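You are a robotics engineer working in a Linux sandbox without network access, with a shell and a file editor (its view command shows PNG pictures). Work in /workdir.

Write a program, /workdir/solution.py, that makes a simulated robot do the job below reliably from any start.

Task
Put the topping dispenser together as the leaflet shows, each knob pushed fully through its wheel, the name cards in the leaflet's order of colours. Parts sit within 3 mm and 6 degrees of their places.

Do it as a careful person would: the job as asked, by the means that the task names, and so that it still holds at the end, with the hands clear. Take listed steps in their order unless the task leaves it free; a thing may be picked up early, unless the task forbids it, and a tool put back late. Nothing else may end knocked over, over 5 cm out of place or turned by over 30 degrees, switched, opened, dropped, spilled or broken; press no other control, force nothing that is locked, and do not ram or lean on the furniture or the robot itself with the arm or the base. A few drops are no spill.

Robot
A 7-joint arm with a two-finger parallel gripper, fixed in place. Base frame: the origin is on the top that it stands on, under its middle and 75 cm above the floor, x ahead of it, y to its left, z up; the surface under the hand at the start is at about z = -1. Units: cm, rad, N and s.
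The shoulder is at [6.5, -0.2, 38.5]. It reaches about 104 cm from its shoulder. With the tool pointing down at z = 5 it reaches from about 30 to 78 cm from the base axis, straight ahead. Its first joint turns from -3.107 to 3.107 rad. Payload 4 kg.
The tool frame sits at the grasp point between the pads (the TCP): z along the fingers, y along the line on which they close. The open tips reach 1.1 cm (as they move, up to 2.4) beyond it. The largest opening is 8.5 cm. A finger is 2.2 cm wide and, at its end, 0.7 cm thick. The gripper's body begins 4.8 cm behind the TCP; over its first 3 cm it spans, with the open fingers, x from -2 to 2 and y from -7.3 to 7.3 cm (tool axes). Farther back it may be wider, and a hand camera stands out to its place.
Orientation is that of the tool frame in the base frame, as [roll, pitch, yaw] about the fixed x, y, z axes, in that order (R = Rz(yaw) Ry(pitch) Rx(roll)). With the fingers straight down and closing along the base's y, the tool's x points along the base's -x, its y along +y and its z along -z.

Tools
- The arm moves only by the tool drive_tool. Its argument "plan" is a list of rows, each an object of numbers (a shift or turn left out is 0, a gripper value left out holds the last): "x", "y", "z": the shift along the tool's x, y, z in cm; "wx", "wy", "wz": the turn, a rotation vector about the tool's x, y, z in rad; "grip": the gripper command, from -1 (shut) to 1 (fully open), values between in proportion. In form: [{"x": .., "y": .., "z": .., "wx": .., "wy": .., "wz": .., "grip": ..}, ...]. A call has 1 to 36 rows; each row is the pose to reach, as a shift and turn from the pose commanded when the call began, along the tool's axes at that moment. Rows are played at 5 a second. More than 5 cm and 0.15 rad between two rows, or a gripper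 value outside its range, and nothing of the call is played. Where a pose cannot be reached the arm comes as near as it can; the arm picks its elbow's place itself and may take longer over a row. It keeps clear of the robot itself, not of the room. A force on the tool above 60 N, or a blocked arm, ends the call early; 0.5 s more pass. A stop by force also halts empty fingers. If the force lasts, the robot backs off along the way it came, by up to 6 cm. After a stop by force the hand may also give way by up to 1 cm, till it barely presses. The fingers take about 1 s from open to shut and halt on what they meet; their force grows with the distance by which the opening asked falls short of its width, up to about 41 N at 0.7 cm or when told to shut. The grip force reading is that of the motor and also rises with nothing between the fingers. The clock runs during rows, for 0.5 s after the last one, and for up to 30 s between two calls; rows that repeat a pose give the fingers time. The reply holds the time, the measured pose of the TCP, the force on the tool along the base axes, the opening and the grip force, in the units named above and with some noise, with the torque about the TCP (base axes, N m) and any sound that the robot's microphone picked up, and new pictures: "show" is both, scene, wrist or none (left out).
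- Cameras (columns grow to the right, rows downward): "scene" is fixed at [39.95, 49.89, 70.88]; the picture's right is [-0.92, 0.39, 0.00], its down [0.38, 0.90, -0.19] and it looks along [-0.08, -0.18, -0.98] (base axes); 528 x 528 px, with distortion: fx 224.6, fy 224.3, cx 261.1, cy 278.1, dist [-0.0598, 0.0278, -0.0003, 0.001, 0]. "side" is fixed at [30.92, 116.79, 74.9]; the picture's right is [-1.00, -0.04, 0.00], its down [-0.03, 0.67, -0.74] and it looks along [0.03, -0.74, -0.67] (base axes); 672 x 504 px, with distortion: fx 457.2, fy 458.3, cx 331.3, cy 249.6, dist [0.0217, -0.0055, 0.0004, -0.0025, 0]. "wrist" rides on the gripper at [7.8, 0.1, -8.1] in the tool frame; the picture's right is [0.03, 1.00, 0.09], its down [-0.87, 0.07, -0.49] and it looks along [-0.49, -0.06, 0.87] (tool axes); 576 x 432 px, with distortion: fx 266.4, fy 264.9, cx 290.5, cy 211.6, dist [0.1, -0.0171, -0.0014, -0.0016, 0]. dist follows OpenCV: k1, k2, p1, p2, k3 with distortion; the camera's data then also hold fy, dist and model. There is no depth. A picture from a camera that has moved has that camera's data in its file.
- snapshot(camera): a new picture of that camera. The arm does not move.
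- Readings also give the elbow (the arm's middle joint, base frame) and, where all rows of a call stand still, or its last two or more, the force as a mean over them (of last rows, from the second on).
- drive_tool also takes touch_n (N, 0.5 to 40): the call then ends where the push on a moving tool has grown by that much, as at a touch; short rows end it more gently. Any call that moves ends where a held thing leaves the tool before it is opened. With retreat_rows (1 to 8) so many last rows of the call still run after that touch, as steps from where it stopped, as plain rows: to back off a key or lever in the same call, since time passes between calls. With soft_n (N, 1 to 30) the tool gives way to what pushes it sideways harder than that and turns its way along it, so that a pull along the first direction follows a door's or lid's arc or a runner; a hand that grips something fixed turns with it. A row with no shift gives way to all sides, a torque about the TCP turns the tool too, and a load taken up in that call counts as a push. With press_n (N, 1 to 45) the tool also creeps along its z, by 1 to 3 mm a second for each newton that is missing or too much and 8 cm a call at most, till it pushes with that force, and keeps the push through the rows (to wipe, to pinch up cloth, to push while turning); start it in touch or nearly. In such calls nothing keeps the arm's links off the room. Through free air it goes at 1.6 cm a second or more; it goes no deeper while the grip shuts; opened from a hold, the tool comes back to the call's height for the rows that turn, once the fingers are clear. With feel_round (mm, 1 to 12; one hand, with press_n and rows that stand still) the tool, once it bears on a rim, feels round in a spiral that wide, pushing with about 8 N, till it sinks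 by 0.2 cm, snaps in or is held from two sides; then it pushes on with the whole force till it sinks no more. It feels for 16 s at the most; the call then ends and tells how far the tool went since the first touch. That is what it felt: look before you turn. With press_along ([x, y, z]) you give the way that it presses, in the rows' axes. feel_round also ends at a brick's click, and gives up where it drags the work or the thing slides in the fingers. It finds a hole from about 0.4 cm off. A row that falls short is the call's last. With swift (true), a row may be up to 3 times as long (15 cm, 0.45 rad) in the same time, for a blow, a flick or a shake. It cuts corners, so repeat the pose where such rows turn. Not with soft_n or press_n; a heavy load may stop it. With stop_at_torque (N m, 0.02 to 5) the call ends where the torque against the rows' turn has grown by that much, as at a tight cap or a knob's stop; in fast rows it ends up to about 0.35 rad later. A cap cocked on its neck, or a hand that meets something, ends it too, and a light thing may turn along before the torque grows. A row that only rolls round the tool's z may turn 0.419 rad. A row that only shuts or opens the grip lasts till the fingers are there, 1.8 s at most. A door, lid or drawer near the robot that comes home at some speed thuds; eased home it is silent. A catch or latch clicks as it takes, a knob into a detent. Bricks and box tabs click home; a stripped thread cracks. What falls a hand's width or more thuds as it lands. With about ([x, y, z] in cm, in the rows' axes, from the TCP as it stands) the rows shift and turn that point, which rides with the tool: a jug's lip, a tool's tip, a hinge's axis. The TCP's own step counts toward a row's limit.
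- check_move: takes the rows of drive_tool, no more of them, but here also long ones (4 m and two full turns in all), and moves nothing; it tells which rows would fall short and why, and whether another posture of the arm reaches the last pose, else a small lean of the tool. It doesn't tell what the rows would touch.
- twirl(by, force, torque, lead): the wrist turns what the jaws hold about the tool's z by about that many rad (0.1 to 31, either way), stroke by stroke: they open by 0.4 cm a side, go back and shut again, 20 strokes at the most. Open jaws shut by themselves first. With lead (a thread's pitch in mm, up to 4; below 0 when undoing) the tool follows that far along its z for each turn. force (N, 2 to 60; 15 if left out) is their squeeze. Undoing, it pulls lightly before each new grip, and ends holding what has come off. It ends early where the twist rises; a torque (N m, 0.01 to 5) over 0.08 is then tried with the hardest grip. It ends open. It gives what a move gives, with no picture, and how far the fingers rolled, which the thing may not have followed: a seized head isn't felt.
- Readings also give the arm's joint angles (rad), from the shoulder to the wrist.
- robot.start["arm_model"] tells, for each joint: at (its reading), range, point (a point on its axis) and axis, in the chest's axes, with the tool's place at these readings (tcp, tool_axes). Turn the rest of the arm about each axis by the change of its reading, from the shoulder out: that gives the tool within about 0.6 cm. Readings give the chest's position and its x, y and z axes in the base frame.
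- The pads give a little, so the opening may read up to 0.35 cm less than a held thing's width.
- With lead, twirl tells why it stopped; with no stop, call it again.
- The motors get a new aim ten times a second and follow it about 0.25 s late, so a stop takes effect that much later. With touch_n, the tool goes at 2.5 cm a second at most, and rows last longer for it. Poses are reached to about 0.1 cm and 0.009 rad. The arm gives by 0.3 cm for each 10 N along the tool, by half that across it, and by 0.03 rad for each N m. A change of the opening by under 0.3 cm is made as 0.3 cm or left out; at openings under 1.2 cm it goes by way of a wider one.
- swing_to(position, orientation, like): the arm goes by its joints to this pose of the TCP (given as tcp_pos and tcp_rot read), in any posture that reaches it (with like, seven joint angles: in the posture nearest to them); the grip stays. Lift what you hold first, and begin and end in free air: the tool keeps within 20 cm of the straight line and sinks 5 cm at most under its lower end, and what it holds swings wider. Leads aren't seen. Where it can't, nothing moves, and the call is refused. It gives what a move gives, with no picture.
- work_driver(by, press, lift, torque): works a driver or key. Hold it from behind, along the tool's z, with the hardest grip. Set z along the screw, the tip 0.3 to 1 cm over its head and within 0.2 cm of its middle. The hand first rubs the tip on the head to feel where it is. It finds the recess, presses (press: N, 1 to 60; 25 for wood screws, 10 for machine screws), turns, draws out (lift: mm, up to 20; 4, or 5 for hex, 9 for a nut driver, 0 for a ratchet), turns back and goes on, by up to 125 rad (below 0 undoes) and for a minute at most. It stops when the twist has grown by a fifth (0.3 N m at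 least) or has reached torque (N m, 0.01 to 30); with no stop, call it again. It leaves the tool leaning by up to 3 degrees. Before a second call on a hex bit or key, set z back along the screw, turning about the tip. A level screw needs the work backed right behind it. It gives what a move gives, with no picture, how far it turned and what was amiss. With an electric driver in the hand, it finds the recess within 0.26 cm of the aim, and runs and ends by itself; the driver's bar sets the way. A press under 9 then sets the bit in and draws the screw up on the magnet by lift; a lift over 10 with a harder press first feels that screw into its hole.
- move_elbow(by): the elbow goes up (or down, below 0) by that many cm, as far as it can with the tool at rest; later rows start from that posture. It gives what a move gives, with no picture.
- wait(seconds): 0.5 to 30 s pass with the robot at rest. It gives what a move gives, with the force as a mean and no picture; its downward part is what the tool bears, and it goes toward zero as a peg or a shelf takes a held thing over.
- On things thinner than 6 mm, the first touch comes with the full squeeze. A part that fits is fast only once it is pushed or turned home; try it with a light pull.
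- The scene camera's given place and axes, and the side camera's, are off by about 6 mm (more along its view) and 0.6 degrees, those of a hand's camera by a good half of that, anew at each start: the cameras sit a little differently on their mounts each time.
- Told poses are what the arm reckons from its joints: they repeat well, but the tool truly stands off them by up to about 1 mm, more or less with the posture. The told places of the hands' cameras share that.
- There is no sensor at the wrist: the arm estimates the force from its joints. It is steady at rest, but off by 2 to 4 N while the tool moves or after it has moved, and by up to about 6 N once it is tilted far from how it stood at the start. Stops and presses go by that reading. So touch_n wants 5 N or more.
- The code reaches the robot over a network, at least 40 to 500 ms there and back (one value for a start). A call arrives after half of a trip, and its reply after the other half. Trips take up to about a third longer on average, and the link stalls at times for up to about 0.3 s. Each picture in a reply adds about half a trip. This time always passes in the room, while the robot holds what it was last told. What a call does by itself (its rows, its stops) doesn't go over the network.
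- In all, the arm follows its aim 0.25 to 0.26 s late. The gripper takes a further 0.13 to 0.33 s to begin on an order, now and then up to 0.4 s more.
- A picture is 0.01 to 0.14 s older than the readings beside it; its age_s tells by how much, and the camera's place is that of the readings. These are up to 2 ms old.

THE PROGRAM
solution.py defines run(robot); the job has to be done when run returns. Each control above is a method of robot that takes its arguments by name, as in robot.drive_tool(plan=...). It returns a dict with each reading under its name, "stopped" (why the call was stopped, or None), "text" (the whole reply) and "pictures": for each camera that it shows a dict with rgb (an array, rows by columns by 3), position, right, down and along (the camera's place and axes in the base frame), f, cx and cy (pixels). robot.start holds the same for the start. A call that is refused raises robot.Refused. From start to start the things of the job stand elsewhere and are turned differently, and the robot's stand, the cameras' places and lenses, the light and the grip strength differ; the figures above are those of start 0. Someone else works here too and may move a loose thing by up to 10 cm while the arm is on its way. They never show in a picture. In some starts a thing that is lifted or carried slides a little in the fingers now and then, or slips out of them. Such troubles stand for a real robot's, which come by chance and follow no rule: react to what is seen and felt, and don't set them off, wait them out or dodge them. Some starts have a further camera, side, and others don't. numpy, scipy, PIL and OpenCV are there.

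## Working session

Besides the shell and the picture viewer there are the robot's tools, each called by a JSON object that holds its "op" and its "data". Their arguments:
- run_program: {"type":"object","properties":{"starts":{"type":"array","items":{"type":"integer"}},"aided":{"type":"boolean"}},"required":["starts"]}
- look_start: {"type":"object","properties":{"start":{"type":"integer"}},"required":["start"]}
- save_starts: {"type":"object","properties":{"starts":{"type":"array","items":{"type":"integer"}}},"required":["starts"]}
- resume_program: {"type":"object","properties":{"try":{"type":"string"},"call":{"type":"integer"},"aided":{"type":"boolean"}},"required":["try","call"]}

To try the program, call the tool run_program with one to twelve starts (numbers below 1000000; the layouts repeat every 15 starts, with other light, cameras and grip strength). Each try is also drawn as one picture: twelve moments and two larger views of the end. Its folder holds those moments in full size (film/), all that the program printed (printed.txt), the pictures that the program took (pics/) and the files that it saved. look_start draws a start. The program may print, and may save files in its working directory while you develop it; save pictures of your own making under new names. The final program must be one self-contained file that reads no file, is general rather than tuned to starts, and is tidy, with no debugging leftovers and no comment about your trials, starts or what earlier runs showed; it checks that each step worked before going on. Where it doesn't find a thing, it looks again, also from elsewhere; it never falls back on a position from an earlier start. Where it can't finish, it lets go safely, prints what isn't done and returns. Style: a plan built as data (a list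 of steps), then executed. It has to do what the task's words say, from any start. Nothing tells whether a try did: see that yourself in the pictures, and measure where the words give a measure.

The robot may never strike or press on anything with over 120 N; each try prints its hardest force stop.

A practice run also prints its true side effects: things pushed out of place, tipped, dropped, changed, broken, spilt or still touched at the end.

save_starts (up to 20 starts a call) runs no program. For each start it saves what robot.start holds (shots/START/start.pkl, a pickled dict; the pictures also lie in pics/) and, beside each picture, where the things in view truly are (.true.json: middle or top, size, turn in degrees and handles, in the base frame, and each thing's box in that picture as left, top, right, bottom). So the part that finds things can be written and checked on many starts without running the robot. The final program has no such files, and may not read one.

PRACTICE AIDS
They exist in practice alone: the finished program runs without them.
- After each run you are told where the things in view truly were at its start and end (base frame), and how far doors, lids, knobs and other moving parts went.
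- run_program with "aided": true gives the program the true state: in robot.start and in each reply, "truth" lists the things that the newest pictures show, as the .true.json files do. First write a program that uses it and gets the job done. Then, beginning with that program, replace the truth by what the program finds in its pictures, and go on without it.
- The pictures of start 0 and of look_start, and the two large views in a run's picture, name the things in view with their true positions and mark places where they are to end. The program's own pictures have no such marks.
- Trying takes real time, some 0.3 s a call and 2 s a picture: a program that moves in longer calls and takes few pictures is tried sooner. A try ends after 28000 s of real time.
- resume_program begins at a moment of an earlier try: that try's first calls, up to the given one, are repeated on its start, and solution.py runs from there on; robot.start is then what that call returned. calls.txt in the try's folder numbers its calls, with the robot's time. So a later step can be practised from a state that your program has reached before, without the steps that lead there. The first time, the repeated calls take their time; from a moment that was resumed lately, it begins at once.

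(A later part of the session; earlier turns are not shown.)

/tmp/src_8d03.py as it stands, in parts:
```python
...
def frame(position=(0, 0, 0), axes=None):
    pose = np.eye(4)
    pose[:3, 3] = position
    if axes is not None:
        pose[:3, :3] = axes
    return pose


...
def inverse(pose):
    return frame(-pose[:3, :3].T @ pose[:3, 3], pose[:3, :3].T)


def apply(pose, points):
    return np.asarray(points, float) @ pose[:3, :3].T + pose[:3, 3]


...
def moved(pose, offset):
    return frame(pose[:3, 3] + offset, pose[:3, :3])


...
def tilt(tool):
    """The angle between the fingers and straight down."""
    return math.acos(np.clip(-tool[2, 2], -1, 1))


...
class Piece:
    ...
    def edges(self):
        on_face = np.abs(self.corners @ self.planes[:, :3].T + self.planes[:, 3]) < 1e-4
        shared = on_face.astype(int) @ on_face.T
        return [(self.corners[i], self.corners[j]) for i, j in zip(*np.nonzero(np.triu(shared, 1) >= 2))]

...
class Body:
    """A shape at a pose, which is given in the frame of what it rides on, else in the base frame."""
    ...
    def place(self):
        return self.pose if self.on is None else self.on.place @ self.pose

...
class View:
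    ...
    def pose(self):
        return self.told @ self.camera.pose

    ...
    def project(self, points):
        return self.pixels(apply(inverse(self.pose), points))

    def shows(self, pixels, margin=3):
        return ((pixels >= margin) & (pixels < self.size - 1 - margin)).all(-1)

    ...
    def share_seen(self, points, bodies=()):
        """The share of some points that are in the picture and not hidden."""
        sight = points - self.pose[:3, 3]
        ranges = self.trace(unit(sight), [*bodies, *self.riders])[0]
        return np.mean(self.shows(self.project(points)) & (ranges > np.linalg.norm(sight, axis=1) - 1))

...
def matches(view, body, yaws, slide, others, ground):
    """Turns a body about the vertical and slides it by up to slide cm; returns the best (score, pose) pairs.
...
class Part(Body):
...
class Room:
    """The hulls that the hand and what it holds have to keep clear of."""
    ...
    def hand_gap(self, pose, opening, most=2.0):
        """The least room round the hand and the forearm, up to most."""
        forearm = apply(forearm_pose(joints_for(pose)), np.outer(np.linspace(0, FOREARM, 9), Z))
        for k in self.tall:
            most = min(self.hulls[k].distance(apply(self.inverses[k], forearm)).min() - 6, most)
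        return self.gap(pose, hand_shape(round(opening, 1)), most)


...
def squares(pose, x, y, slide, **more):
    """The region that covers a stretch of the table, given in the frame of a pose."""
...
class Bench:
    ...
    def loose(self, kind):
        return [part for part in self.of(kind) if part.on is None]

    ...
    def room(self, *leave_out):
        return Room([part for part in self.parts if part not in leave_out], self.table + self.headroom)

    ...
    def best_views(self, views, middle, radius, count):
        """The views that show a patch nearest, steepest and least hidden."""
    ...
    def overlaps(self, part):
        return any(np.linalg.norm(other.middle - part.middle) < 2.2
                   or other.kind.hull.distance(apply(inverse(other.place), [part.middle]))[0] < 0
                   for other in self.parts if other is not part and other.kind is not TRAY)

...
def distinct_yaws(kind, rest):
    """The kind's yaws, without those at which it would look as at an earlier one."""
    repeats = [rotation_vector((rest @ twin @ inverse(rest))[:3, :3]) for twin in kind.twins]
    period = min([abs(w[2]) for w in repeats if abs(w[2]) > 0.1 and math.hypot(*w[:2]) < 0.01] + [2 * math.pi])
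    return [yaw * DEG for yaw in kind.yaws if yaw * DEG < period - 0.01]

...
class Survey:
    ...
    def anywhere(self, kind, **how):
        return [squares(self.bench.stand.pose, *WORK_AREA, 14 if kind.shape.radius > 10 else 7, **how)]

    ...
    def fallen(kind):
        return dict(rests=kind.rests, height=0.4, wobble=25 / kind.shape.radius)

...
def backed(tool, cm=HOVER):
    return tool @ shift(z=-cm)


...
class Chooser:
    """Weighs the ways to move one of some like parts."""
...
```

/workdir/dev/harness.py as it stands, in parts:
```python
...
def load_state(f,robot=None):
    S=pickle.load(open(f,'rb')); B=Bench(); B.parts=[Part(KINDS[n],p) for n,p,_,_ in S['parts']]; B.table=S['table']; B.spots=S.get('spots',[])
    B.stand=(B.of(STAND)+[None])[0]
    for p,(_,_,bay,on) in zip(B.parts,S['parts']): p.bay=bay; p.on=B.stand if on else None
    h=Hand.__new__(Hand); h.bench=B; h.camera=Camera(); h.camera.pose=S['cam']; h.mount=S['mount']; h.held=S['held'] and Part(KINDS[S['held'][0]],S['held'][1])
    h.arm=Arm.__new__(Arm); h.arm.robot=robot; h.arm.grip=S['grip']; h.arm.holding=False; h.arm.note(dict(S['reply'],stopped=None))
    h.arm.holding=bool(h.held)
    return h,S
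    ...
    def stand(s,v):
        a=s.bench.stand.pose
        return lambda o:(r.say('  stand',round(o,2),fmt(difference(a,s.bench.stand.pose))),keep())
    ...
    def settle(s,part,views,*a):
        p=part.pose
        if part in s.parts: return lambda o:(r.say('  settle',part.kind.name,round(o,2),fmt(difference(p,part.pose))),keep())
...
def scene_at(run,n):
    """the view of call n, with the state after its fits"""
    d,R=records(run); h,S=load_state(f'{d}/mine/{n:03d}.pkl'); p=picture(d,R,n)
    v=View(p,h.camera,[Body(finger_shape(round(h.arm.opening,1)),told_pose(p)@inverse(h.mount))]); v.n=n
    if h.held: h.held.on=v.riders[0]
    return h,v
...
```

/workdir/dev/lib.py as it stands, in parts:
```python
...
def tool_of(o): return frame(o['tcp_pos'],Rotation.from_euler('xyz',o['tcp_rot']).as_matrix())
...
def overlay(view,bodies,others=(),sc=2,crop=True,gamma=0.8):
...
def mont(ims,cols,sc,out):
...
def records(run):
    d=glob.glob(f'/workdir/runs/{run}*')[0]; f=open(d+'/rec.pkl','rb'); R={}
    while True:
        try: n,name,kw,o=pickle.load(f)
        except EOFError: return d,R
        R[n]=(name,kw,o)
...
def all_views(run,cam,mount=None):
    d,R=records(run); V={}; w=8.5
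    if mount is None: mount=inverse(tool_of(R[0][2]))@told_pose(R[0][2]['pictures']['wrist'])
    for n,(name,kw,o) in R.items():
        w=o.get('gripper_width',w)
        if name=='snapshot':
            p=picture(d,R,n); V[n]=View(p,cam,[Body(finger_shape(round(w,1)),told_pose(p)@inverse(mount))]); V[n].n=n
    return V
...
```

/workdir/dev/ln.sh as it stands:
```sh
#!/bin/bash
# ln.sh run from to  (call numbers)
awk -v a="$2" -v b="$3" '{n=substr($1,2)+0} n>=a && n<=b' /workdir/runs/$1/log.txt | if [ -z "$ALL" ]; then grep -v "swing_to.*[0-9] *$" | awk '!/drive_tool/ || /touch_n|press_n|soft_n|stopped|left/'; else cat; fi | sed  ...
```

View /workdir/runs/031_start36/film.png

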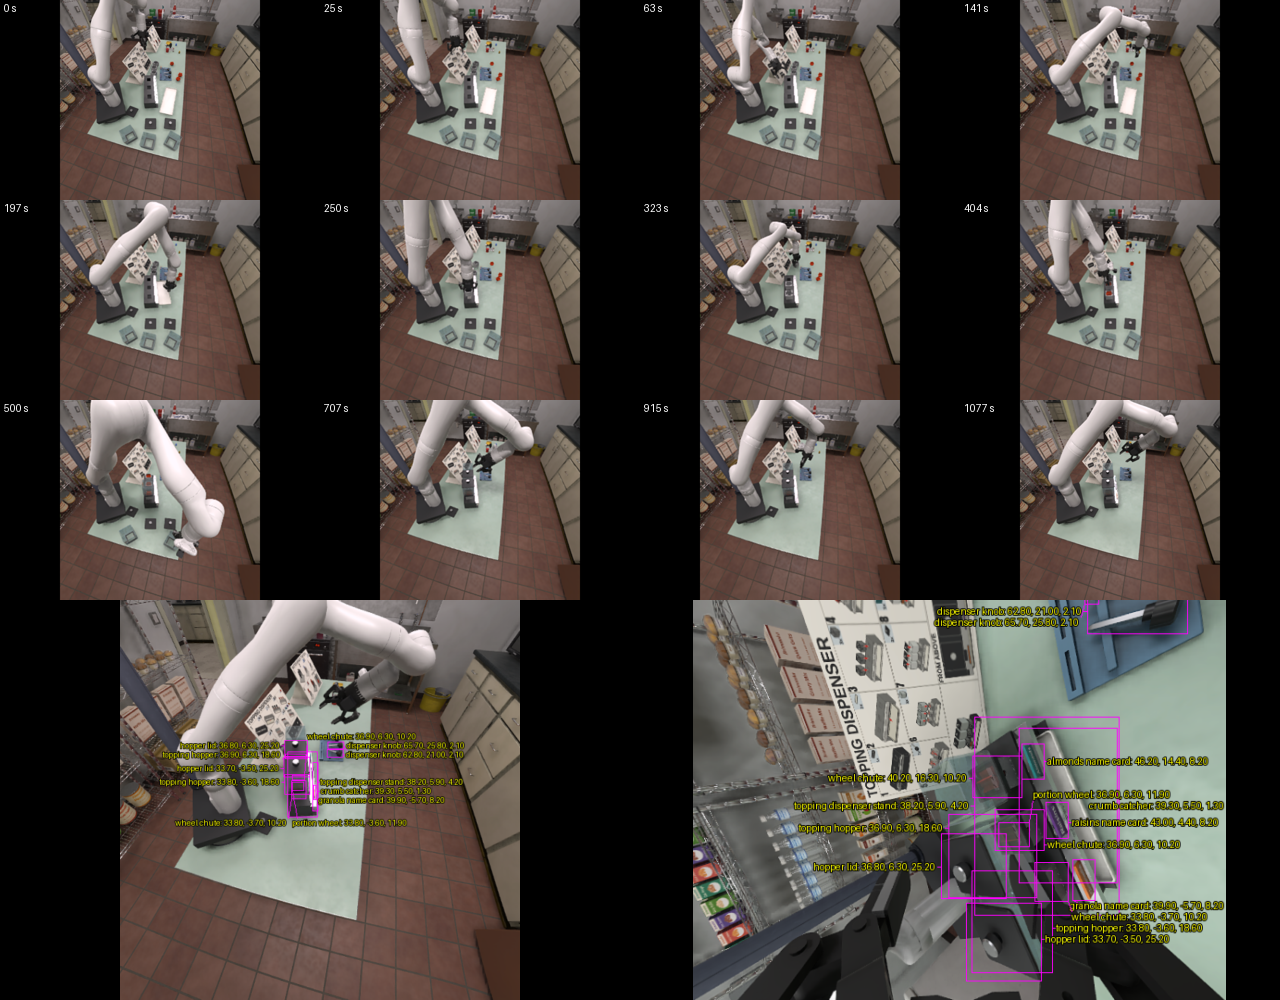

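View /workdir/v/a.png

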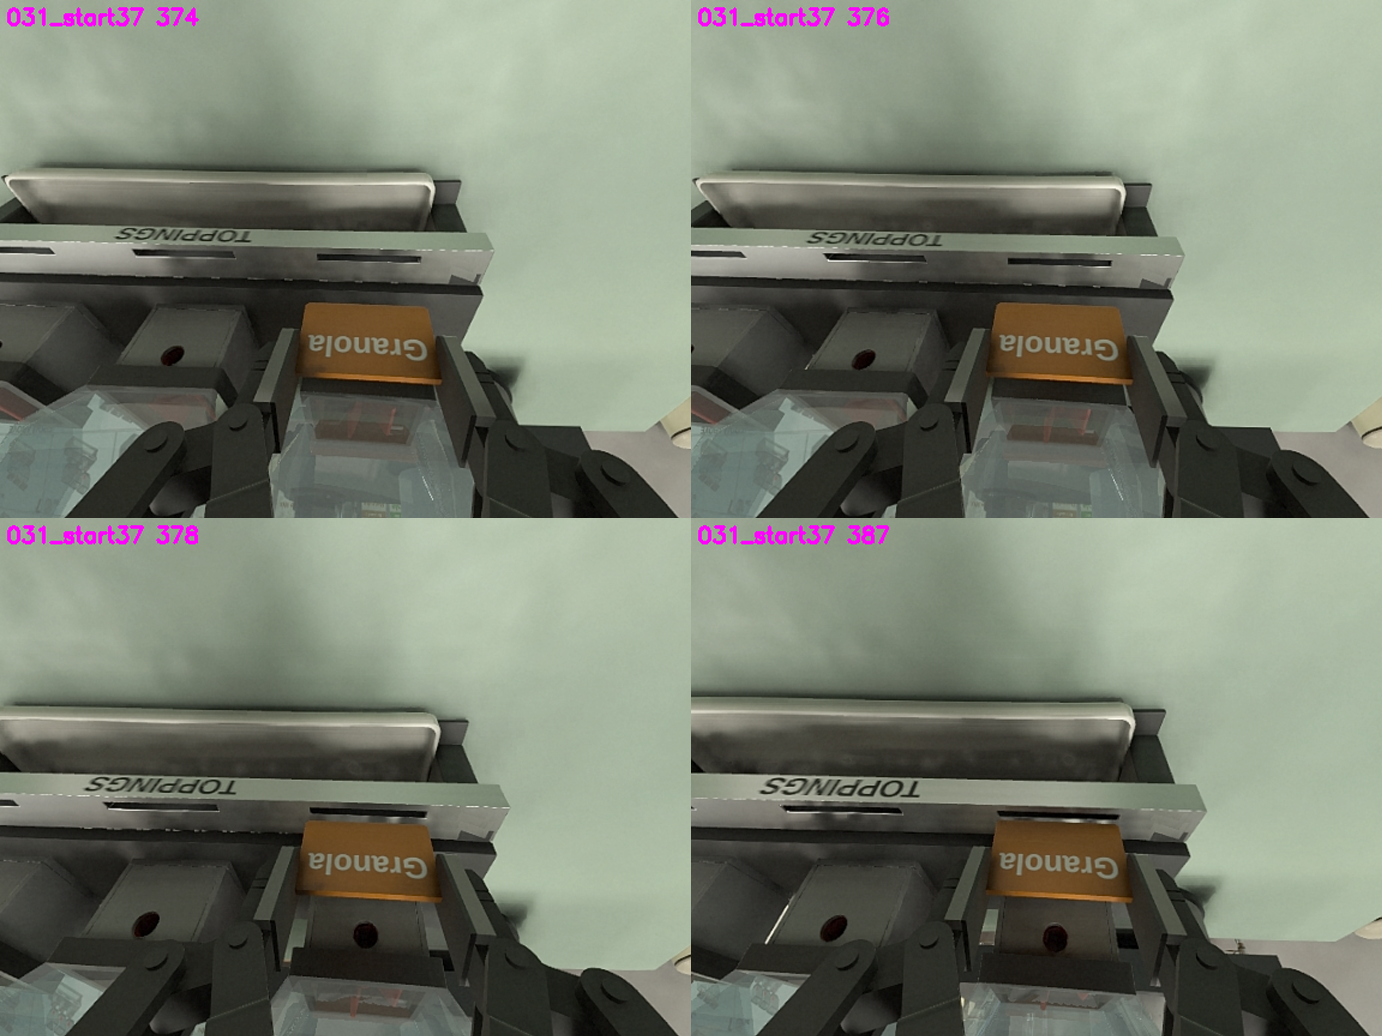

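```bash
cd /workdir/dev && cat >> harness.py <<'E'
def wire(v,pieces,pose=np.eye(4),im=None,col=(255,0,255),gamma=0.6):
    if im is None: im=np.ascontiguousarray((255*(v.rgb/255.)**gamma).astype(np.uint8))
    for pc in pieces:
        for a,b in pc.edges():
            q=v.project(apply(pose,np.linspace(a,b,40))); ok=v.shows(q,-50)
            for i in range(39):
                if ok[i] and ok[i+1]: cv2.line(im,tuple(np.int32(q[i]+.5)),tuple(np.int32(q[i+1]+.5)),col,1)
    return im
E
cat > t36.py <<'E'
from harness import *
h,S=load_state('/workdir/runs/031_start36/mine/step15.pkl'); B=h.bench
p,=B.loose(LID); C=Chooser(B,[p])
for g,_,e in C.takes:
    t=p.place@g.pose; print(round(tilt(t)/DEG),[(o.kind.name,round(float(min(Room([o],-9).hand_gap(backed(t,c),g.opening) for c in (0,3,7))),1)) for o in B.parts if o is not p and min(Room([o],-9).hand_gap(backed(t,c),g.opening) for c in (0,3,7))<0.1])
V=all_views('031_start36',h.camera)
pts=apply(np.eye(4),ROBOT_PIECES[0].corners)
vs=sorted(V.values(),key=lambda v:-v.share_seen(pts)+np.linalg.norm(v.pose[:3,3]-(12,0,5))/200)
sel=[]
for v in vs:
    if all(np.linalg.norm(v.pose[:3,3]-w.pose[:3,3])>14 for w in sel): sel.append(v)
print([(v.n,v.pose[:3,3].round()) for v in sel[:4]])
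mont([wire(v,ROBOT_PIECES) for v in sel[:4]],2,1.2,'b.png')
E
python t36.py
```

```text
40 [('robot', -4.0)]
40 [('robot', -3.2)]
40 [('robot', -2.9)]
40 [('robot', -2.1)]
40 [('robot', -1.1)]
30 [('robot', -2.9)]
30 [('robot', -2.5)]
30 [('robot', -1.5)]
30 [('robot', -0.6)]
30 [('hopper', -0.1)]
30 [('stand', -0.5), ('hopper', -1.0), ('lid', -1.1)]
30 [('stand', -2.1), ('chute', -1.0), ('wheel', -0.6), ('hopper', -4.1), ('lid', -4.0)]
30 [('stand', -1.8), ('chute', -1.0), ('wheel', -1.4), ('hopper', -4.0), ('lid', -4.2)]
40 [('robot', -0.1)]
40 [('hopper', -0.1)]
40 [('stand', -0.7), ('hopper', -2.4), ('lid', -2.5)]
40 [('stand', -3.3), ('chute', -1.4), ('wheel', -1.5), ('hopper', -3.9), ('lid', -3.7)]
40 [('stand', -3.3), ('chute', -1.7), ('wheel', -1.5), ('hopper', -3.7), ('hopper', -2.4), ('lid', -4.8), ('lid', -2.5)]
40 [('stand', -1.7), ('chute', -1.2), ('chute', -0.2), ('wheel', -1.0), ('hopper', -4.2), ('hopper', -3.4), ('lid', -4.4), ('lid', -3.7)]
40 [('robot', -0.3), ('hopper', -0.8), ('hopper', -2.9), ('hopper', -0.6), ('lid', -0.8), ('lid', -3.4)]
[(10, array([35.,  8., 40.])), (178, array([ 49., -10.,  27.])), (480, array([57., 11., 35.])), (43, array([ 33., -19.,  32.]))]
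```

View /workdir/v/b.png

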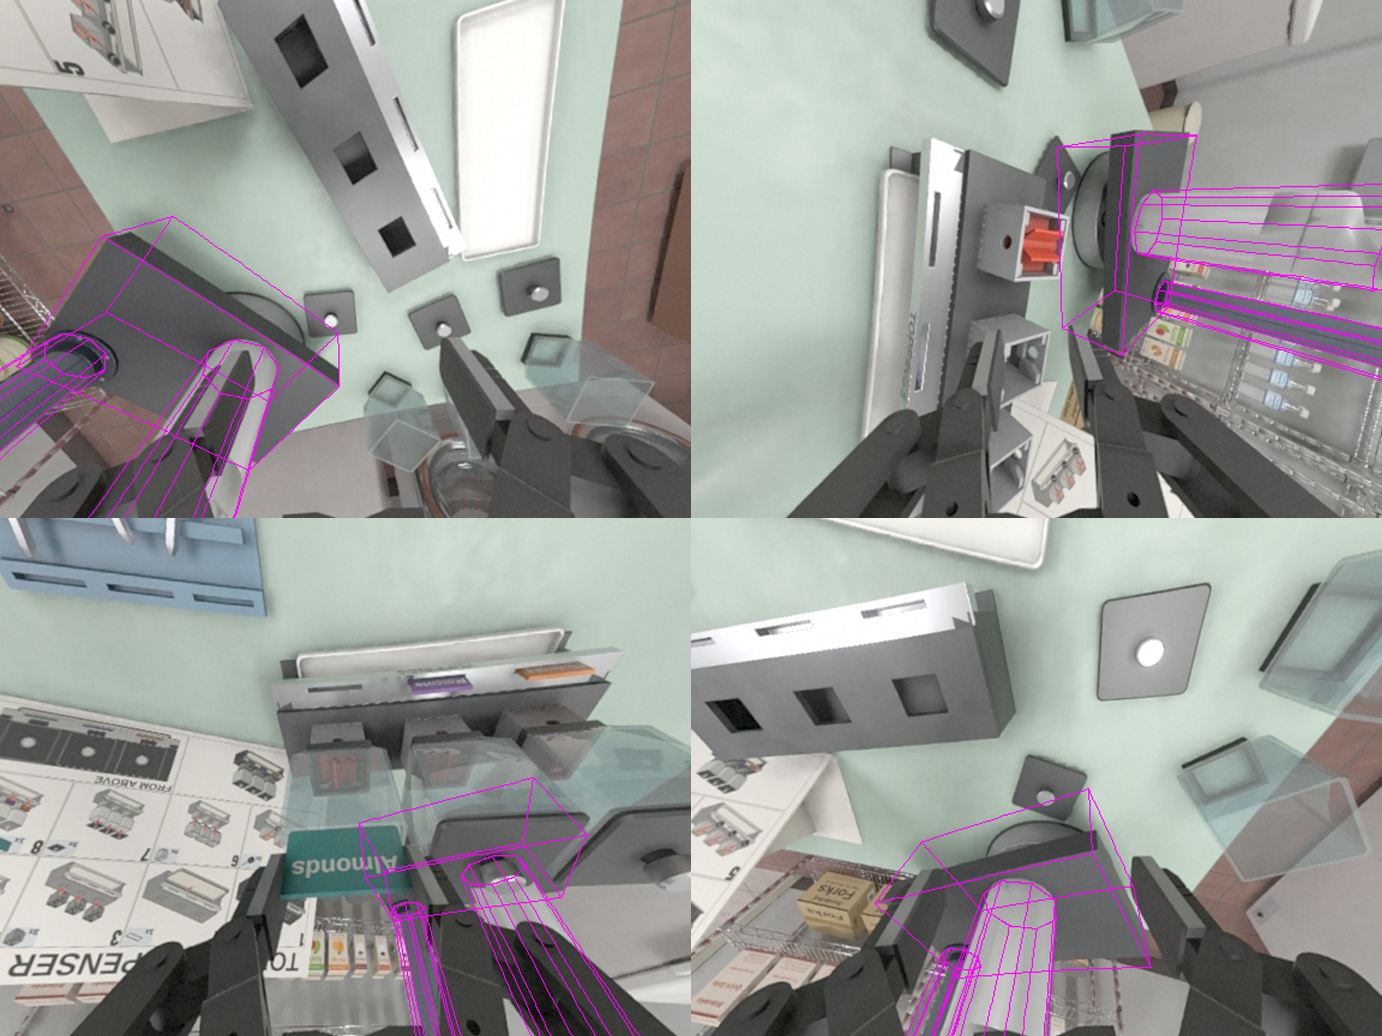

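```bash
cd /workdir/dev && cat > t37.py <<'E'
from harness import *
d,R=records('031_start37')
h,v=scene_at('031_start37',376); B=h.bench; room=B.room()
for n in list(range(370,395))+list(range(455,480)):
    name,kw,o=R[n]
    if name=='snapshot': continue
    t=tool_of(o); loc=inverse(B.stand.pose)@t
    last=kw['plan'][-1] if 'plan' in kw else {}
    print(n,name[:5],len(kw.get('plan',[])),kw.get('touch_n',''),[round(last.get(k,0),2) for k in 'xyz'],round(last.get('wy',0)/DEG,1),loc[:3,3].round(2),round(tilt(t)/DEG,1),'gap',round(float(room.hand_gap(t,5.6)),2),(np.array(o['force'])@B.stand.pose[:3,:3]).round(0),np.round(o['joint angles'],2),(o['stopped'] or '')[:18])
E
python t37.py
```

```text
370 drive 6  [-8.1, 0.02, -22.56] 0.1 [38.44  5.09 30.84] 19.9 gap 2.0 [ 1. -0. -1.] [ 0.98  1.   -0.01  0.64 -0.26  1.73 -0.9 ] 
371 swing 0  [0, 0, 0] 0.0 [-10.46  -6.81  30.87] 18.0 gap 2.0 [ 0. -0. -0.] [ 0.09  0.36  0.03  1.84 -0.08  1.25 -0.19] 
373 drive 7  [5.02, -0.02, 15.32] -0.0 [-10.33  -6.97  15.28] 18.8 gap 0.5 [ 0. -1. 15.] [ 0.08  0.67  0.01  1.99 -0.11  0.81 -0.13] 
375 drive 3 9 [0.75, 0.01, 2.38] 0.4 [-10.36  -7.18  15.14] 18.9 gap 0.43 [-1. -1.  0.] [ 0.08  0.67  0.01  1.98 -0.11  0.81 -0.13] stopped in row 2: 
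377 drive 3 9 [0.76, 0.04, 2.37] 0.4 [-10.4   -7.11  12.75] 18.4 gap 0.42 [-1. -1.  0.] [ 0.07  0.72  0.01  2.   -0.12  0.74 -0.12] 
379 drive 3 9 [0.02, 0.0, -0.01] -0.2 [-10.4   -7.16  12.71] 18.9 gap 0.56 [0. 1. 1.] [ 0.07  0.73  0.01  1.99 -0.12  0.75 -0.12] 
380 drive 2  [0.03, -0.0, 0.1] 0.0 [-10.39  -7.18  12.62] 18.9 gap 0.58 [-1.  0.  0.] [ 0.07  0.73  0.01  1.99 -0.12  0.74 -0.12] 
381 drive 9 8 [0.49, -0.0, 1.52] 0.0 [-10.39  -7.16  11.81] 19.0 gap 0.58 [0. 2. 1.] [ 0.07  0.75  0.01  1.99 -0.12  0.72 -0.12] stopped in row 8: 
382 drive 3  [-0.14, 0.0, -0.42] 0.0 [-10.4   -7.16  12.21] 18.9 gap 0.56 [ 0.  0. -1.] [ 0.07  0.74  0.01  1.99 -0.12  0.74 -0.12] 
384 drive 2  [-0.01, 0.03, 0.14] -5.1 [-10.4   -7.09  12.12] 24.0 gap 1.27 [-0.  2.  1.] [ 0.06  0.79  0.    1.91 -0.12  0.85 -0.12] 
385 drive 8 8 [0.63, -0.0, 1.47] 0.0 [-10.4   -7.13  10.57] 23.8 gap 0.28 [-2.  0.  1.] [ 0.06  0.83  0.    1.91 -0.12  0.82 -0.11] 
386 drive 6  [-0.58, 0.0, -1.6] 0.0 [-10.49  -7.16  12.23] 23.9 gap 1.32 [ 2. -0. -2.] [ 0.06  0.79  0.    1.91 -0.12  0.86 -0.12] 
388 drive 2  [0.06, -0.01, 0.07] 3.5 [-10.35  -7.15  12.15] 20.4 gap 0.81 [-1.  1.  1.] [ 0.07  0.76  0.    1.97 -0.12  0.77 -0.12] 
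389 drive 9 8 [0.54, -0.0, 1.51] 0.0 [-10.37  -7.21  11.79] 20.3 gap 0.85 [-1.  1. -1.] [ 0.07  0.77  0.    1.96 -0.12  0.76 -0.12] stopped in row 5: 
390 drive 3  [-0.23, 0.0, -0.38] 0.0 [-10.36  -7.18  12.19] 20.4 gap 0.85 [-1. -0. -0.] [ 0.07  0.76  0.    1.97 -0.12  0.77 -0.12] 
392 drive 2  [0.06, 0.09, 0.12] -5.2 [-10.54  -7.09  12.05] 25.5 gap 1.51 [ 1.  1. -1.] [ 0.04  0.81  0.    1.88 -0.12  0.89 -0.1 ] 
393 drive 8 8 [0.67, -0.0, 1.45] 0.0 [-10.44  -7.18  10.53] 25.6 gap 0.25 [-1. -2.  2.] [ 0.05  0.85  0.    1.88 -0.12  0.86 -0.11] 
394 drive 6  [-0.71, -0.09, -1.54] 0.0 [-10.43  -7.12  12.21] 25.7 gap 1.54 [ 1.  0. -3.] [ 0.05  0.81  0.    1.88 -0.12  0.9  -0.11] 
455 drive 2  [0, 0, 0] 0.0 [ -4.79 -10.4   23.58] 14.9 gap 1.9 [ 1. -1. -0.] [ 0.35  0.53 -0.01  1.83  0.13  1.03  1.92] 
456 swing 0  [0, 0, 0] 0.0 [ -7.08 -21.95  10.49] 19.9 gap 2.0 [-0.  1.  1.] [ 0.07  0.99  0.    1.4  -0.09  1.09 -0.16] 
458 drive 3 9 [-0.01, 0.01, 7.0] -0.2 [ -7.1  -19.48   3.9 ] 20.0 gap 1.82 [ 1. -1.  1.] [ 0.07  1.08 -0.    1.49 -0.1   0.92 -0.15] 
459 drive 2  [0, 0, 0] 0.0 [ -7.1  -19.49   3.91] 20.0 gap 1.83 [ 1. -1.  1.] [ 0.07  1.08 -0.    1.49 -0.1   0.92 -0.15] 
460 drive 5  [-0.86, -0.0, -2.35] 0.0 [ -7.1  -19.52   6.47] 20.0 gap 2.0 [ 0.  1. -1.] [ 0.07  1.03  0.    1.5  -0.1   0.96 -0.16] 
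462 drive 6  [-8.42, -0.08, -22.91] 0.2 [ -7.12 -19.53  30.91] 20.0 gap 2.0 [ 0. -0. -0.] [ 0.08  0.65  0.    1.34 -0.08  1.49 -0.2 ] 
463 swing 0  [0, 0, 0] 0.0 [-10.48  -6.76  30.92] 18.7 gap 2.0 [ 0. -2. -0.] [ 0.06  0.36 -0.    1.83 -0.07  1.26 -0.19] 
465 drive 7  [5.18, 0.01, 15.32] -0.0 [-10.39  -6.71  14.61] 18.7 gap -0.06 [-1.  0.  0.] [ 0.06  0.68 -0.01  2.   -0.09  0.78 -0.15] 
467 drive 3 9 [0.82, -0.02, 2.36] 0.3 [-10.41  -6.79  12.2 ] 18.5 gap 0.12 [-1. -0.  1.] [ 0.06  0.74 -0.02  2.01 -0.1   0.71 -0.14] 
469 drive 2  [-0.01, 0.03, 0.1] 0.2 [-10.5   -6.72  12.07] 18.5 gap 0.05 [-2. -1.  0.] [ 0.06  0.74 -0.02  2.01 -0.1   0.71 -0.14] 
470 drive 9 8 [0.5, 0.0, 1.52] 0.0 [-10.5   -6.75  10.55] 18.5 gap 0.08 [-0.  0.  2.] [ 0.06  0.78 -0.02  2.01 -0.1   0.67 -0.13] 
471 drive 2  [0, 0, 0] 0.0 [-10.5   -6.75  10.55] 18.5 gap 0.08 [-0.  0.  0.] [ 0.06  0.78 -0.02  2.01 -0.1   0.67 -0.13] 
472 drive 5  [-0.0, 0.0, -7.0] 0.0 [-10.53  -8.94  17.05] 18.5 gap 2.0 [-3.  0. -0.] [ 0.05  0.65 -0.    1.92 -0.08  0.89 -0.14] 
474 swing 0  [0, 0, 0] 0.0 [-15.09 -14.63  17.24] 44.7 gap 2.0 [-1. -1. -1.] [-0.18  1.03 -0.03  1.32 -0.14  1.56  1.39] 
476 drive 2  [0, 0, 0] 0.0 [-15.09 -14.63  17.24] 44.7 gap 2.0 [-1. -1. -1.] [-0.18  1.03 -0.03  1.32 -0.14  1.56  1.39] 
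477 drive 4  [-0.06, -9.62, -9.53] 0.1 [-15.14 -14.61  30.96] 44.5 gap 2.0 [-0.  0. -3.] [-0.2   0.82 -0.05  1.25 -0.14  1.83  1.34] 
478 swing 0  [0, 0, 0] 0.0 [24.34 -1.09 30.81] 19.7 gap 2.0 [-2. -0. -1.] [ 0.79  0.73  0.01  1.19 -0.22  1.5  -0.61] 
479 drive 8  [6.78, 0.03, 18.76] 0.0 [24.32 -1.06 10.9 ] 19.7 gap 2.0 [-1. -0. -1.] [ 0.78  1.   -0.01  1.35 -0.23  1.08 -0.52] 
```

```bash
cd /workdir/dev && cat > t38.py <<'E'
from harness import *
d,R=records('031_start37'); print(R[375][2]['stopped']); print(R[375][2]['text'][:600])
def dbg(run,state,ns,kind,where,mk):
    h,S=load_state(f'/workdir/runs/{run}/mine/{state}.pkl'); B=h.bench; V=all_views(run,h.camera); sv=Survey(h); sv.views=[v for n,v in V.items() if n in ns]
    reg=mk(sv); c=[]
    for spot,rest in itertools.product(reg.spots,reg.rests or kind.rests[:1]):
        body=Body(kind.shape,moved(rest,(*(spot-apply(rest,kind.shape.middle))[:2],B.table)))
        for v in B.best_views(sv.views,apply(body.pose,kind.shape.middle),0.7*(reg.slide+kind.shape.radius),kind.glances):
            m=matches(v,body,distinct_yaws(kind,rest),reg.slide,B.parts,reg.ground); c+=[(s,p,v.n) for s,p in m]
            if np.abs(spot[:2]-where).max()<reg.slide+1: print('spot',spot,v.n)
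    c.sort(key=lambda x:-x[0]); print(len(c),[round(x[0],2) for x in c[:30:3]])
    for k,(s,p,n) in enumerate(c):
        if np.linalg.norm(p[:2,3]-where)<2.5:
            P=Part(kind,p); near=B.best_views(sv.views,P.middle,kind.shape.radius,3)
            print(k,round(s,2),n,p[:3,3],round(p[2,2]),B.overlaps(P),[v.n for v in near],round(B.settle(P,near,reg.height,kind.lookalikes,reg.wobble),2))
    return [wire(v,[box(3,3,(0,0.01))],frame((*where,B.table))) for v in B.best_views(sv.views,np.array([*where,3]),6,3)]
a=dbg('031_start35','039',range(40),CHUTE,np.array([46.6,15.7]),lambda sv:sv.anywhere(CHUTE)[0])
b=dbg('031_start37','again241',range(242,250),HOPPER,np.array([17.9,-27.8]),lambda sv:squares(frame((16.7,-24.6,sv.bench.table)),12,12,6,**sv.fallen(HOPPER)))
mont(a+b,3,0.85,'a.png')
E
python t38.py
```

```text
stopped in row 2: the force on the tool changed by as much as was asked; the commanded pose now lies on the row's line, as far along as the tool got
time: 804.2
tcp_pos: [36.96, 4.47, 14.28]
tcp_rot: [-3.14, 0.33, -0.157]
force: [1.0, -1.1, 0.3]
moment: [0.15, 0.26, -0.12]
gripper_width: 5.59
grip_force: 18.6
joint angles: [0.075, 0.674, 0.01, 1.981, -0.11, 0.812, -0.133]
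elbow: [32.21, 1.39, 71.38]
joints allow a turn about the tool's z of: [4.014, -4.538]
chest position: [-0.01, -0.02, 38.48]
chest axes: [[1.0, 0.0, 0.0], [0.0, 1.0, 0.0], [0.0, 0.0, 1.0]]
stopped in row 2: the force on the tool changed by as much as was asked; the commanded pose now lies on the row's line, as far along as the tool got
spot [43.998 13.838 -0.946] 17
spot [43.998 13.838 -0.946] 30
214 [0.76, 0.67, 0.63, 0.57, 0.56, 0.56, 0.52, 0.52, 0.51, 0.5]
51 0.45 17 [47.078 15.798 -0.946] 1 False [17, 2, 19] 0.81
spot [ 16.7   -24.6    -0.864] 243
spot [ 16.7   -24.6    -0.864] 249
spot [ 16.7   -24.6    -0.864] 247
spot [ 16.7   -24.6    -0.864] 243
spot [ 16.7   -24.6    -0.864] 249
spot [ 16.7   -24.6    -0.864] 247
spot [ 16.7   -24.6    -0.864] 243
spot [ 16.7   -24.6    -0.864] 249
spot [ 16.7   -24.6    -0.864] 247
183 [0.56, 0.54, 0.51, 0.5, 0.49, 0.48, 0.47, 0.46, 0.46, 0.46]
0 0.56 247 [ 19.048 -25.97    3.436] 0 False [247, 243, 249] 0.0
1 0.56 249 [ 15.977 -26.786   3.436] 0 False [249, 243, 245] 0.0
8 0.5 249 [ 17.397 -27.041  -0.864] 1 False [243, 245, 249] 0.61
40 0.44 247 [ 17.746 -27.041  -0.864] 1 False [243, 245, 249] 0.61
49 0.43 249 [ 16.028 -26.599   3.436] 0 False [245, 243, 247] 0.0
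63 0.4 245 [ 15.485 -28.18    3.436] 0 False [249, 243, 245] 0.0
71 0.39 249 [ 16.531 -26.786   3.436] 0 False [249, 243, 245] 0.0
77 0.39 243 [ 17.746 -27.041  -0.864] 1 False [243, 245, 249] 0.61
80 0.38 243 [ 16.182 -26.088   3.436] 0 False [249, 243, 245] 0.0
102 0.36 245 [ 17.443 -29.916   3.436] 0 False [247, 243, 245] 0.0
122 0.35 243 [ 19.659 -27.134   3.436] 0 False [243, 247, 245] 0.0
165 0.31 243 [ 18.444 -25.995  10.636] -1 False [243, 247, 245] 0.0
```

View /workdir/v/a.png

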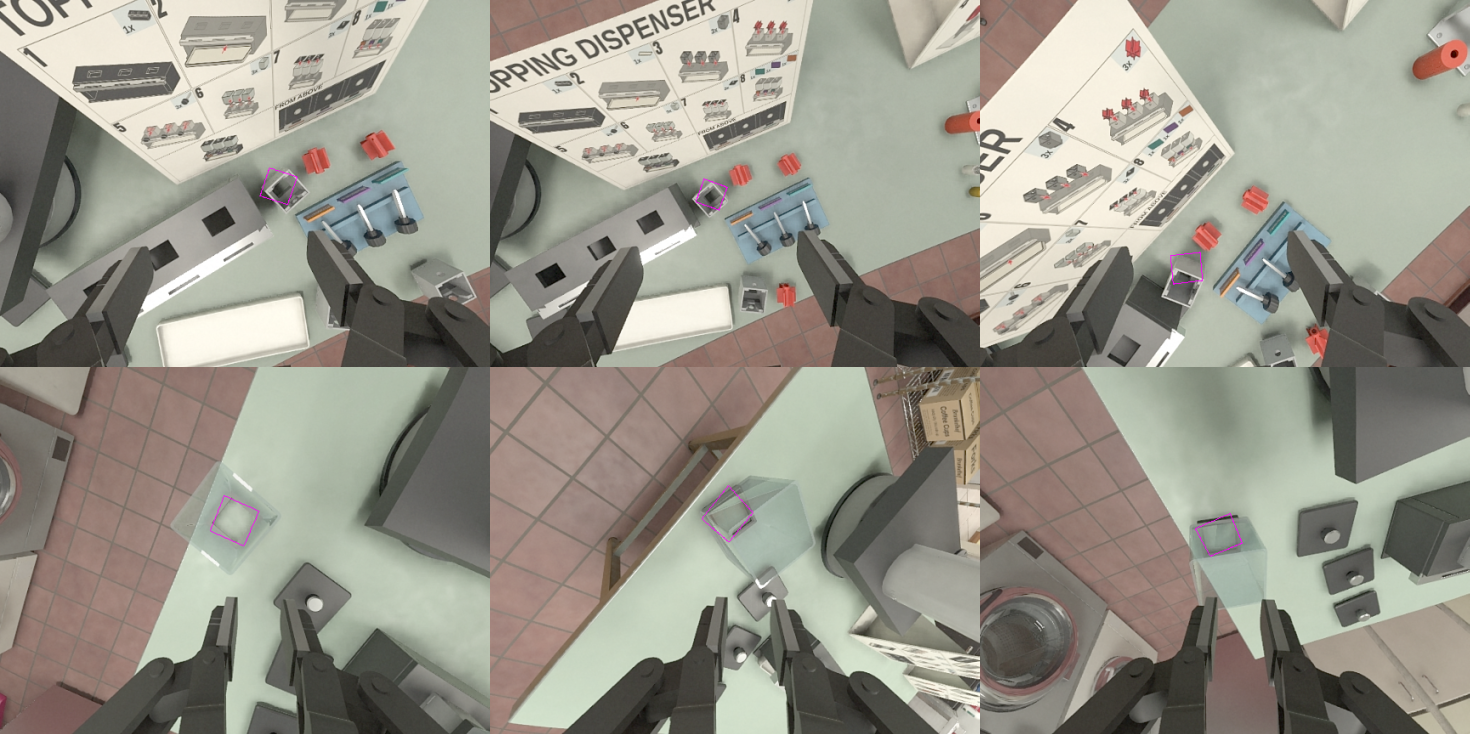

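```bash
cd /workdir/dev && cat > slides.py <<'E'
import sys,glob,re
for d in sorted(sum([glob.glob(f'/workdir/runs/{a}*') for a in sys.argv[1:]],[])):
    for l in open(d+'/log.txt'):
        if ' take ' in l: kind=l.split('take ')[1].split('[')[0]; ins=False; k=0; tl=l.split('tilt')[1].split()[0]
        if 'insert tilt' in l or 'push' in l: ins=True
        if ' held ' in l and 'thing' not in l:
            x=[float(a) for a in l.split('held')[1].replace('/','').split()]; k+=1
            if not ins and (max(map(abs,x[1:4]))>0.13 or abs(x[5])>3.5 or x[0]<0.5): print(d.split('/')[-1],l.split()[0][1:],kind,'tilt',tl,'look',k,*x)
E
python slides.py 031
```

```text
031_start32 142 chute  tilt 30 look 2 0.73 0.32 0.0 0.23 -0.0 -1.2 -0.1
031_start32 725 wheel  tilt 1 look 3 0.41 -0.01 0.01 -0.0 -0.2 -0.7 0.2
031_start32 944 hopper  tilt 0 look 2 0.56 0.05 -0.01 -0.14 0.1 0.1 -0.2
031_start32 978 lid  tilt 0 look 1 0.64 0.06 0.0 -0.2 0.1 0.1 0.0
031_start32 1043 purple card  tilt 10 look 2 0.49 -0.34 0.0 0.01 0.0 4.9 -0.0
031_start32 1045 purple card  tilt 10 look 3 0.49 0.15 0.0 0.49 -0.0 -0.1 0.0
031_start32 1047 purple card  tilt 10 look 4 0.49 -0.0 -0.0 -0.0 -0.0 0.5 0.0
031_start35 439 lid  tilt 20 look 2 0.37 -0.17 -0.0 -0.14 -0.2 14.4 0.1
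031_start35 441 lid  tilt 20 look 3 0.45 -0.18 -0.01 0.0 0.1 2.0 0.4
031_start35 443 lid  tilt 20 look 4 0.46 -0.09 -0.03 0.21 0.0 -1.0 0.3
031_start36 131 chute  tilt 0 look 2 0.73 0.02 0.0 0.36 -0.0 -0.2 0.0
031_start36 228 hopper  tilt 0 look 2 0.63 0.0 0.0 0.67 0.3 -0.3 0.1
031_start36 477 teal card  tilt 21 look 1 0.73 0.05 -0.0 -0.32 0.0 1.4 -0.0
```

```bash
cd /workdir/dev && ./ln.sh 031_start35 428 452 | grep -v stand; ./ln.sh 031_start36 470 492 | grep -v stand; ./ln.sh 031_start32 970 992 | grep -v stand;  python -c "
from harness import *
ims=[]
for r,n in (('031_start35',434),('031_start35',439),('031_start36',477),('031_start32',1038),('031_start32',1043),('031_start32',1047)):
  try:
    h,v=scene_at(r,n); im=overlay(v,[h.held],h.bench.parts,sc=3,gamma=0.65); ims.append(cv2.resize(im,None,fx=520/im.shape[1],fy=520/im.shape[1],interpolation=cv2.INTER_AREA))
  except Exception as e: print(r,n,e)
mont(ims,3,1,'a.png')
"
```

```text
[429 settle lid 0.72 0 -0.08 0.01 / -0.1 -0.1 0.2
[430 3 t9 [ 6.35 -18.55 3.25] F [2.1, 0.8, 0.7] w 4.44 0 
[433 held 0.59 -0.07 -0.03 0 / -0.1 0.2 0.0
[439 held 0.37 -0.17 0 -0.14 / -0.2 14.4 0.1
[439 host 0.75 0.12 -0.03 -0.02 / 0.1 0 -0.1
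[440 4 t9 [36.85 7.05 27.99] F [3.6, 0.5, 1.1] w 2.37 25.2 
[441 held 0.45 -0.18 -0.01 0 / 0.1 2.0 0.4
[441 host 0.71 -0.06 0 0 / 0 0.2 0.1
[442 3 t9 [36.76 6.96 27.89] F [3.5, -0.6, 0.9] w 2.37 25.6 
[443 held 0.46 -0.09 -0.03 0.21 / 0 -1.0 0.3
[443 host 0.66 -0.05 -0.04 0 / 0 0.2 0.3
[444 3 t9 [36.62 6.77 28.01] F [2.9, 0.2, 1.6] w 2.37 25.2 
[444 insert tilt 35 [36.73 6.78 26.72]
[446 7 t8 [36.71 6.75 26.81] F [3.6, -0.5, 4.5] w 2.37 25.9 
[446 inserted lid (right) probes 1 [-0.04 -0. 0.09]
[451 host 0.71 -0.05 0.04 0 / 0.1 -0.2 -1.1
[451 measure lid (right) 0.85 0.05 0.02 -0.03 / -0.1 -0.1 -0.3
[451 STEP 16 orange card (left) 10:26:01
[451 take orange card [55. 13.4 -0.4] tilt 20 w 5.6
[470 measure purple card (middle) 0.87 -0.02 0.13 0.05 / -0.8 0 0.0
[470 STEP 18 teal card (right) 10:27:40
[470 take teal card [58.8 29.5 -0.2] tilt 21 w 5.6
[473 settle teal card 0.74 -0.02 0.17 0.02 / -0.1 -0.2 -1.0
[474 3 t9 [59.02 29.34 3.73] F [0.3, -2.0, 3.6] w 6.34 0 
[477 held 0.73 0.05 0 -0.32 / 0 1.4 -0.0
[482 held 0.76 0.01 0 0 / 0 -0.1 -0.0
[483 3 t9 [46.45 14.32 11.74] F [0.2, -1.0, 3.7] w 5.62 20.1 
[484 held 0.63 0 0 0 / 0 -0.1 0.0
[484 insert tilt 21 [46.45 14.29 10.06]
[486 8 t8 [46.45 14.3 11.17] F [1.3, -0.2, 3.4] w 5.62 20.5 stopped in row 6: TOUCH
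[488 held 0.63 0 0 0 / 0 0 0.0
[490 9 t8 [46.32 14.37 10.07] F [-3.0, 0.3, 2.7] w 5.62 20.6 stopped in row 9: TOUCH
[490 inserted teal card (right) probes 2 [0.04 0.15 0.01]
[971 host 0.67 0.02 -0.01 0 / 0 0.0 -0.0
[971 measure hopper (right) 0.57 -0.03 0.02 0.03 / 0.5 0 0.1
[971 STEP 13 lid (left) 10:37:16
[971 take lid [ 34.5 -16.8 -0.4] tilt 0 w 2.4
[974 settle lid 0.88 0.19 0.02 0.02 / 0.5 0 0.1
[975 3 t9 [ 34.65 -16.58 3.86] F [-1.6, 1.8, 2.1] w 4.4 0 
[978 held 0.64 0.06 0 -0.20 / 0.1 0.1 0.0
[981 held 0.68 0.01 0 0 / 0 -0.1 -0.0
[981 host 0.65 -0.02 0.08 -0.01 / 0.3 0 -0.3
[982 3 t9 [28.08 6.27 28.89] F [-0.4, 2.8, 1.7] w 2.35 22.6 
[983 held 0.69 0 0 0 / 0 0 -0.0
[983 host 0.71 0.07 -0.02 0 / 0 -0.1 0.8
[983 insert tilt 0 [28.11 6.3 27.58]
[985 7 t8 [28.13 6.29 27.59] F [0.6, -0.5, 0.6] w 2.35 22.6 
[985 inserted lid (left) probes 1 [ 0.01 -0.02 0.01]
[990 host 0.73 0.06 -0.08 0 / 0 0 0.2
[990 measure lid (left) 0.75 0 0.04 -0.02 / 0 0 -0.1
[990 STEP 14 lid (middle) 10:37:54
[990 STEP 15 lid (right) 10:37:54
[990 take lid [ 44.7 -23.6 -0.2] tilt 0 w 2.4
031_start35 434 [Errno 2] No such file or directory: '/workdir/runs/031_start35/mine/434.pkl'
```

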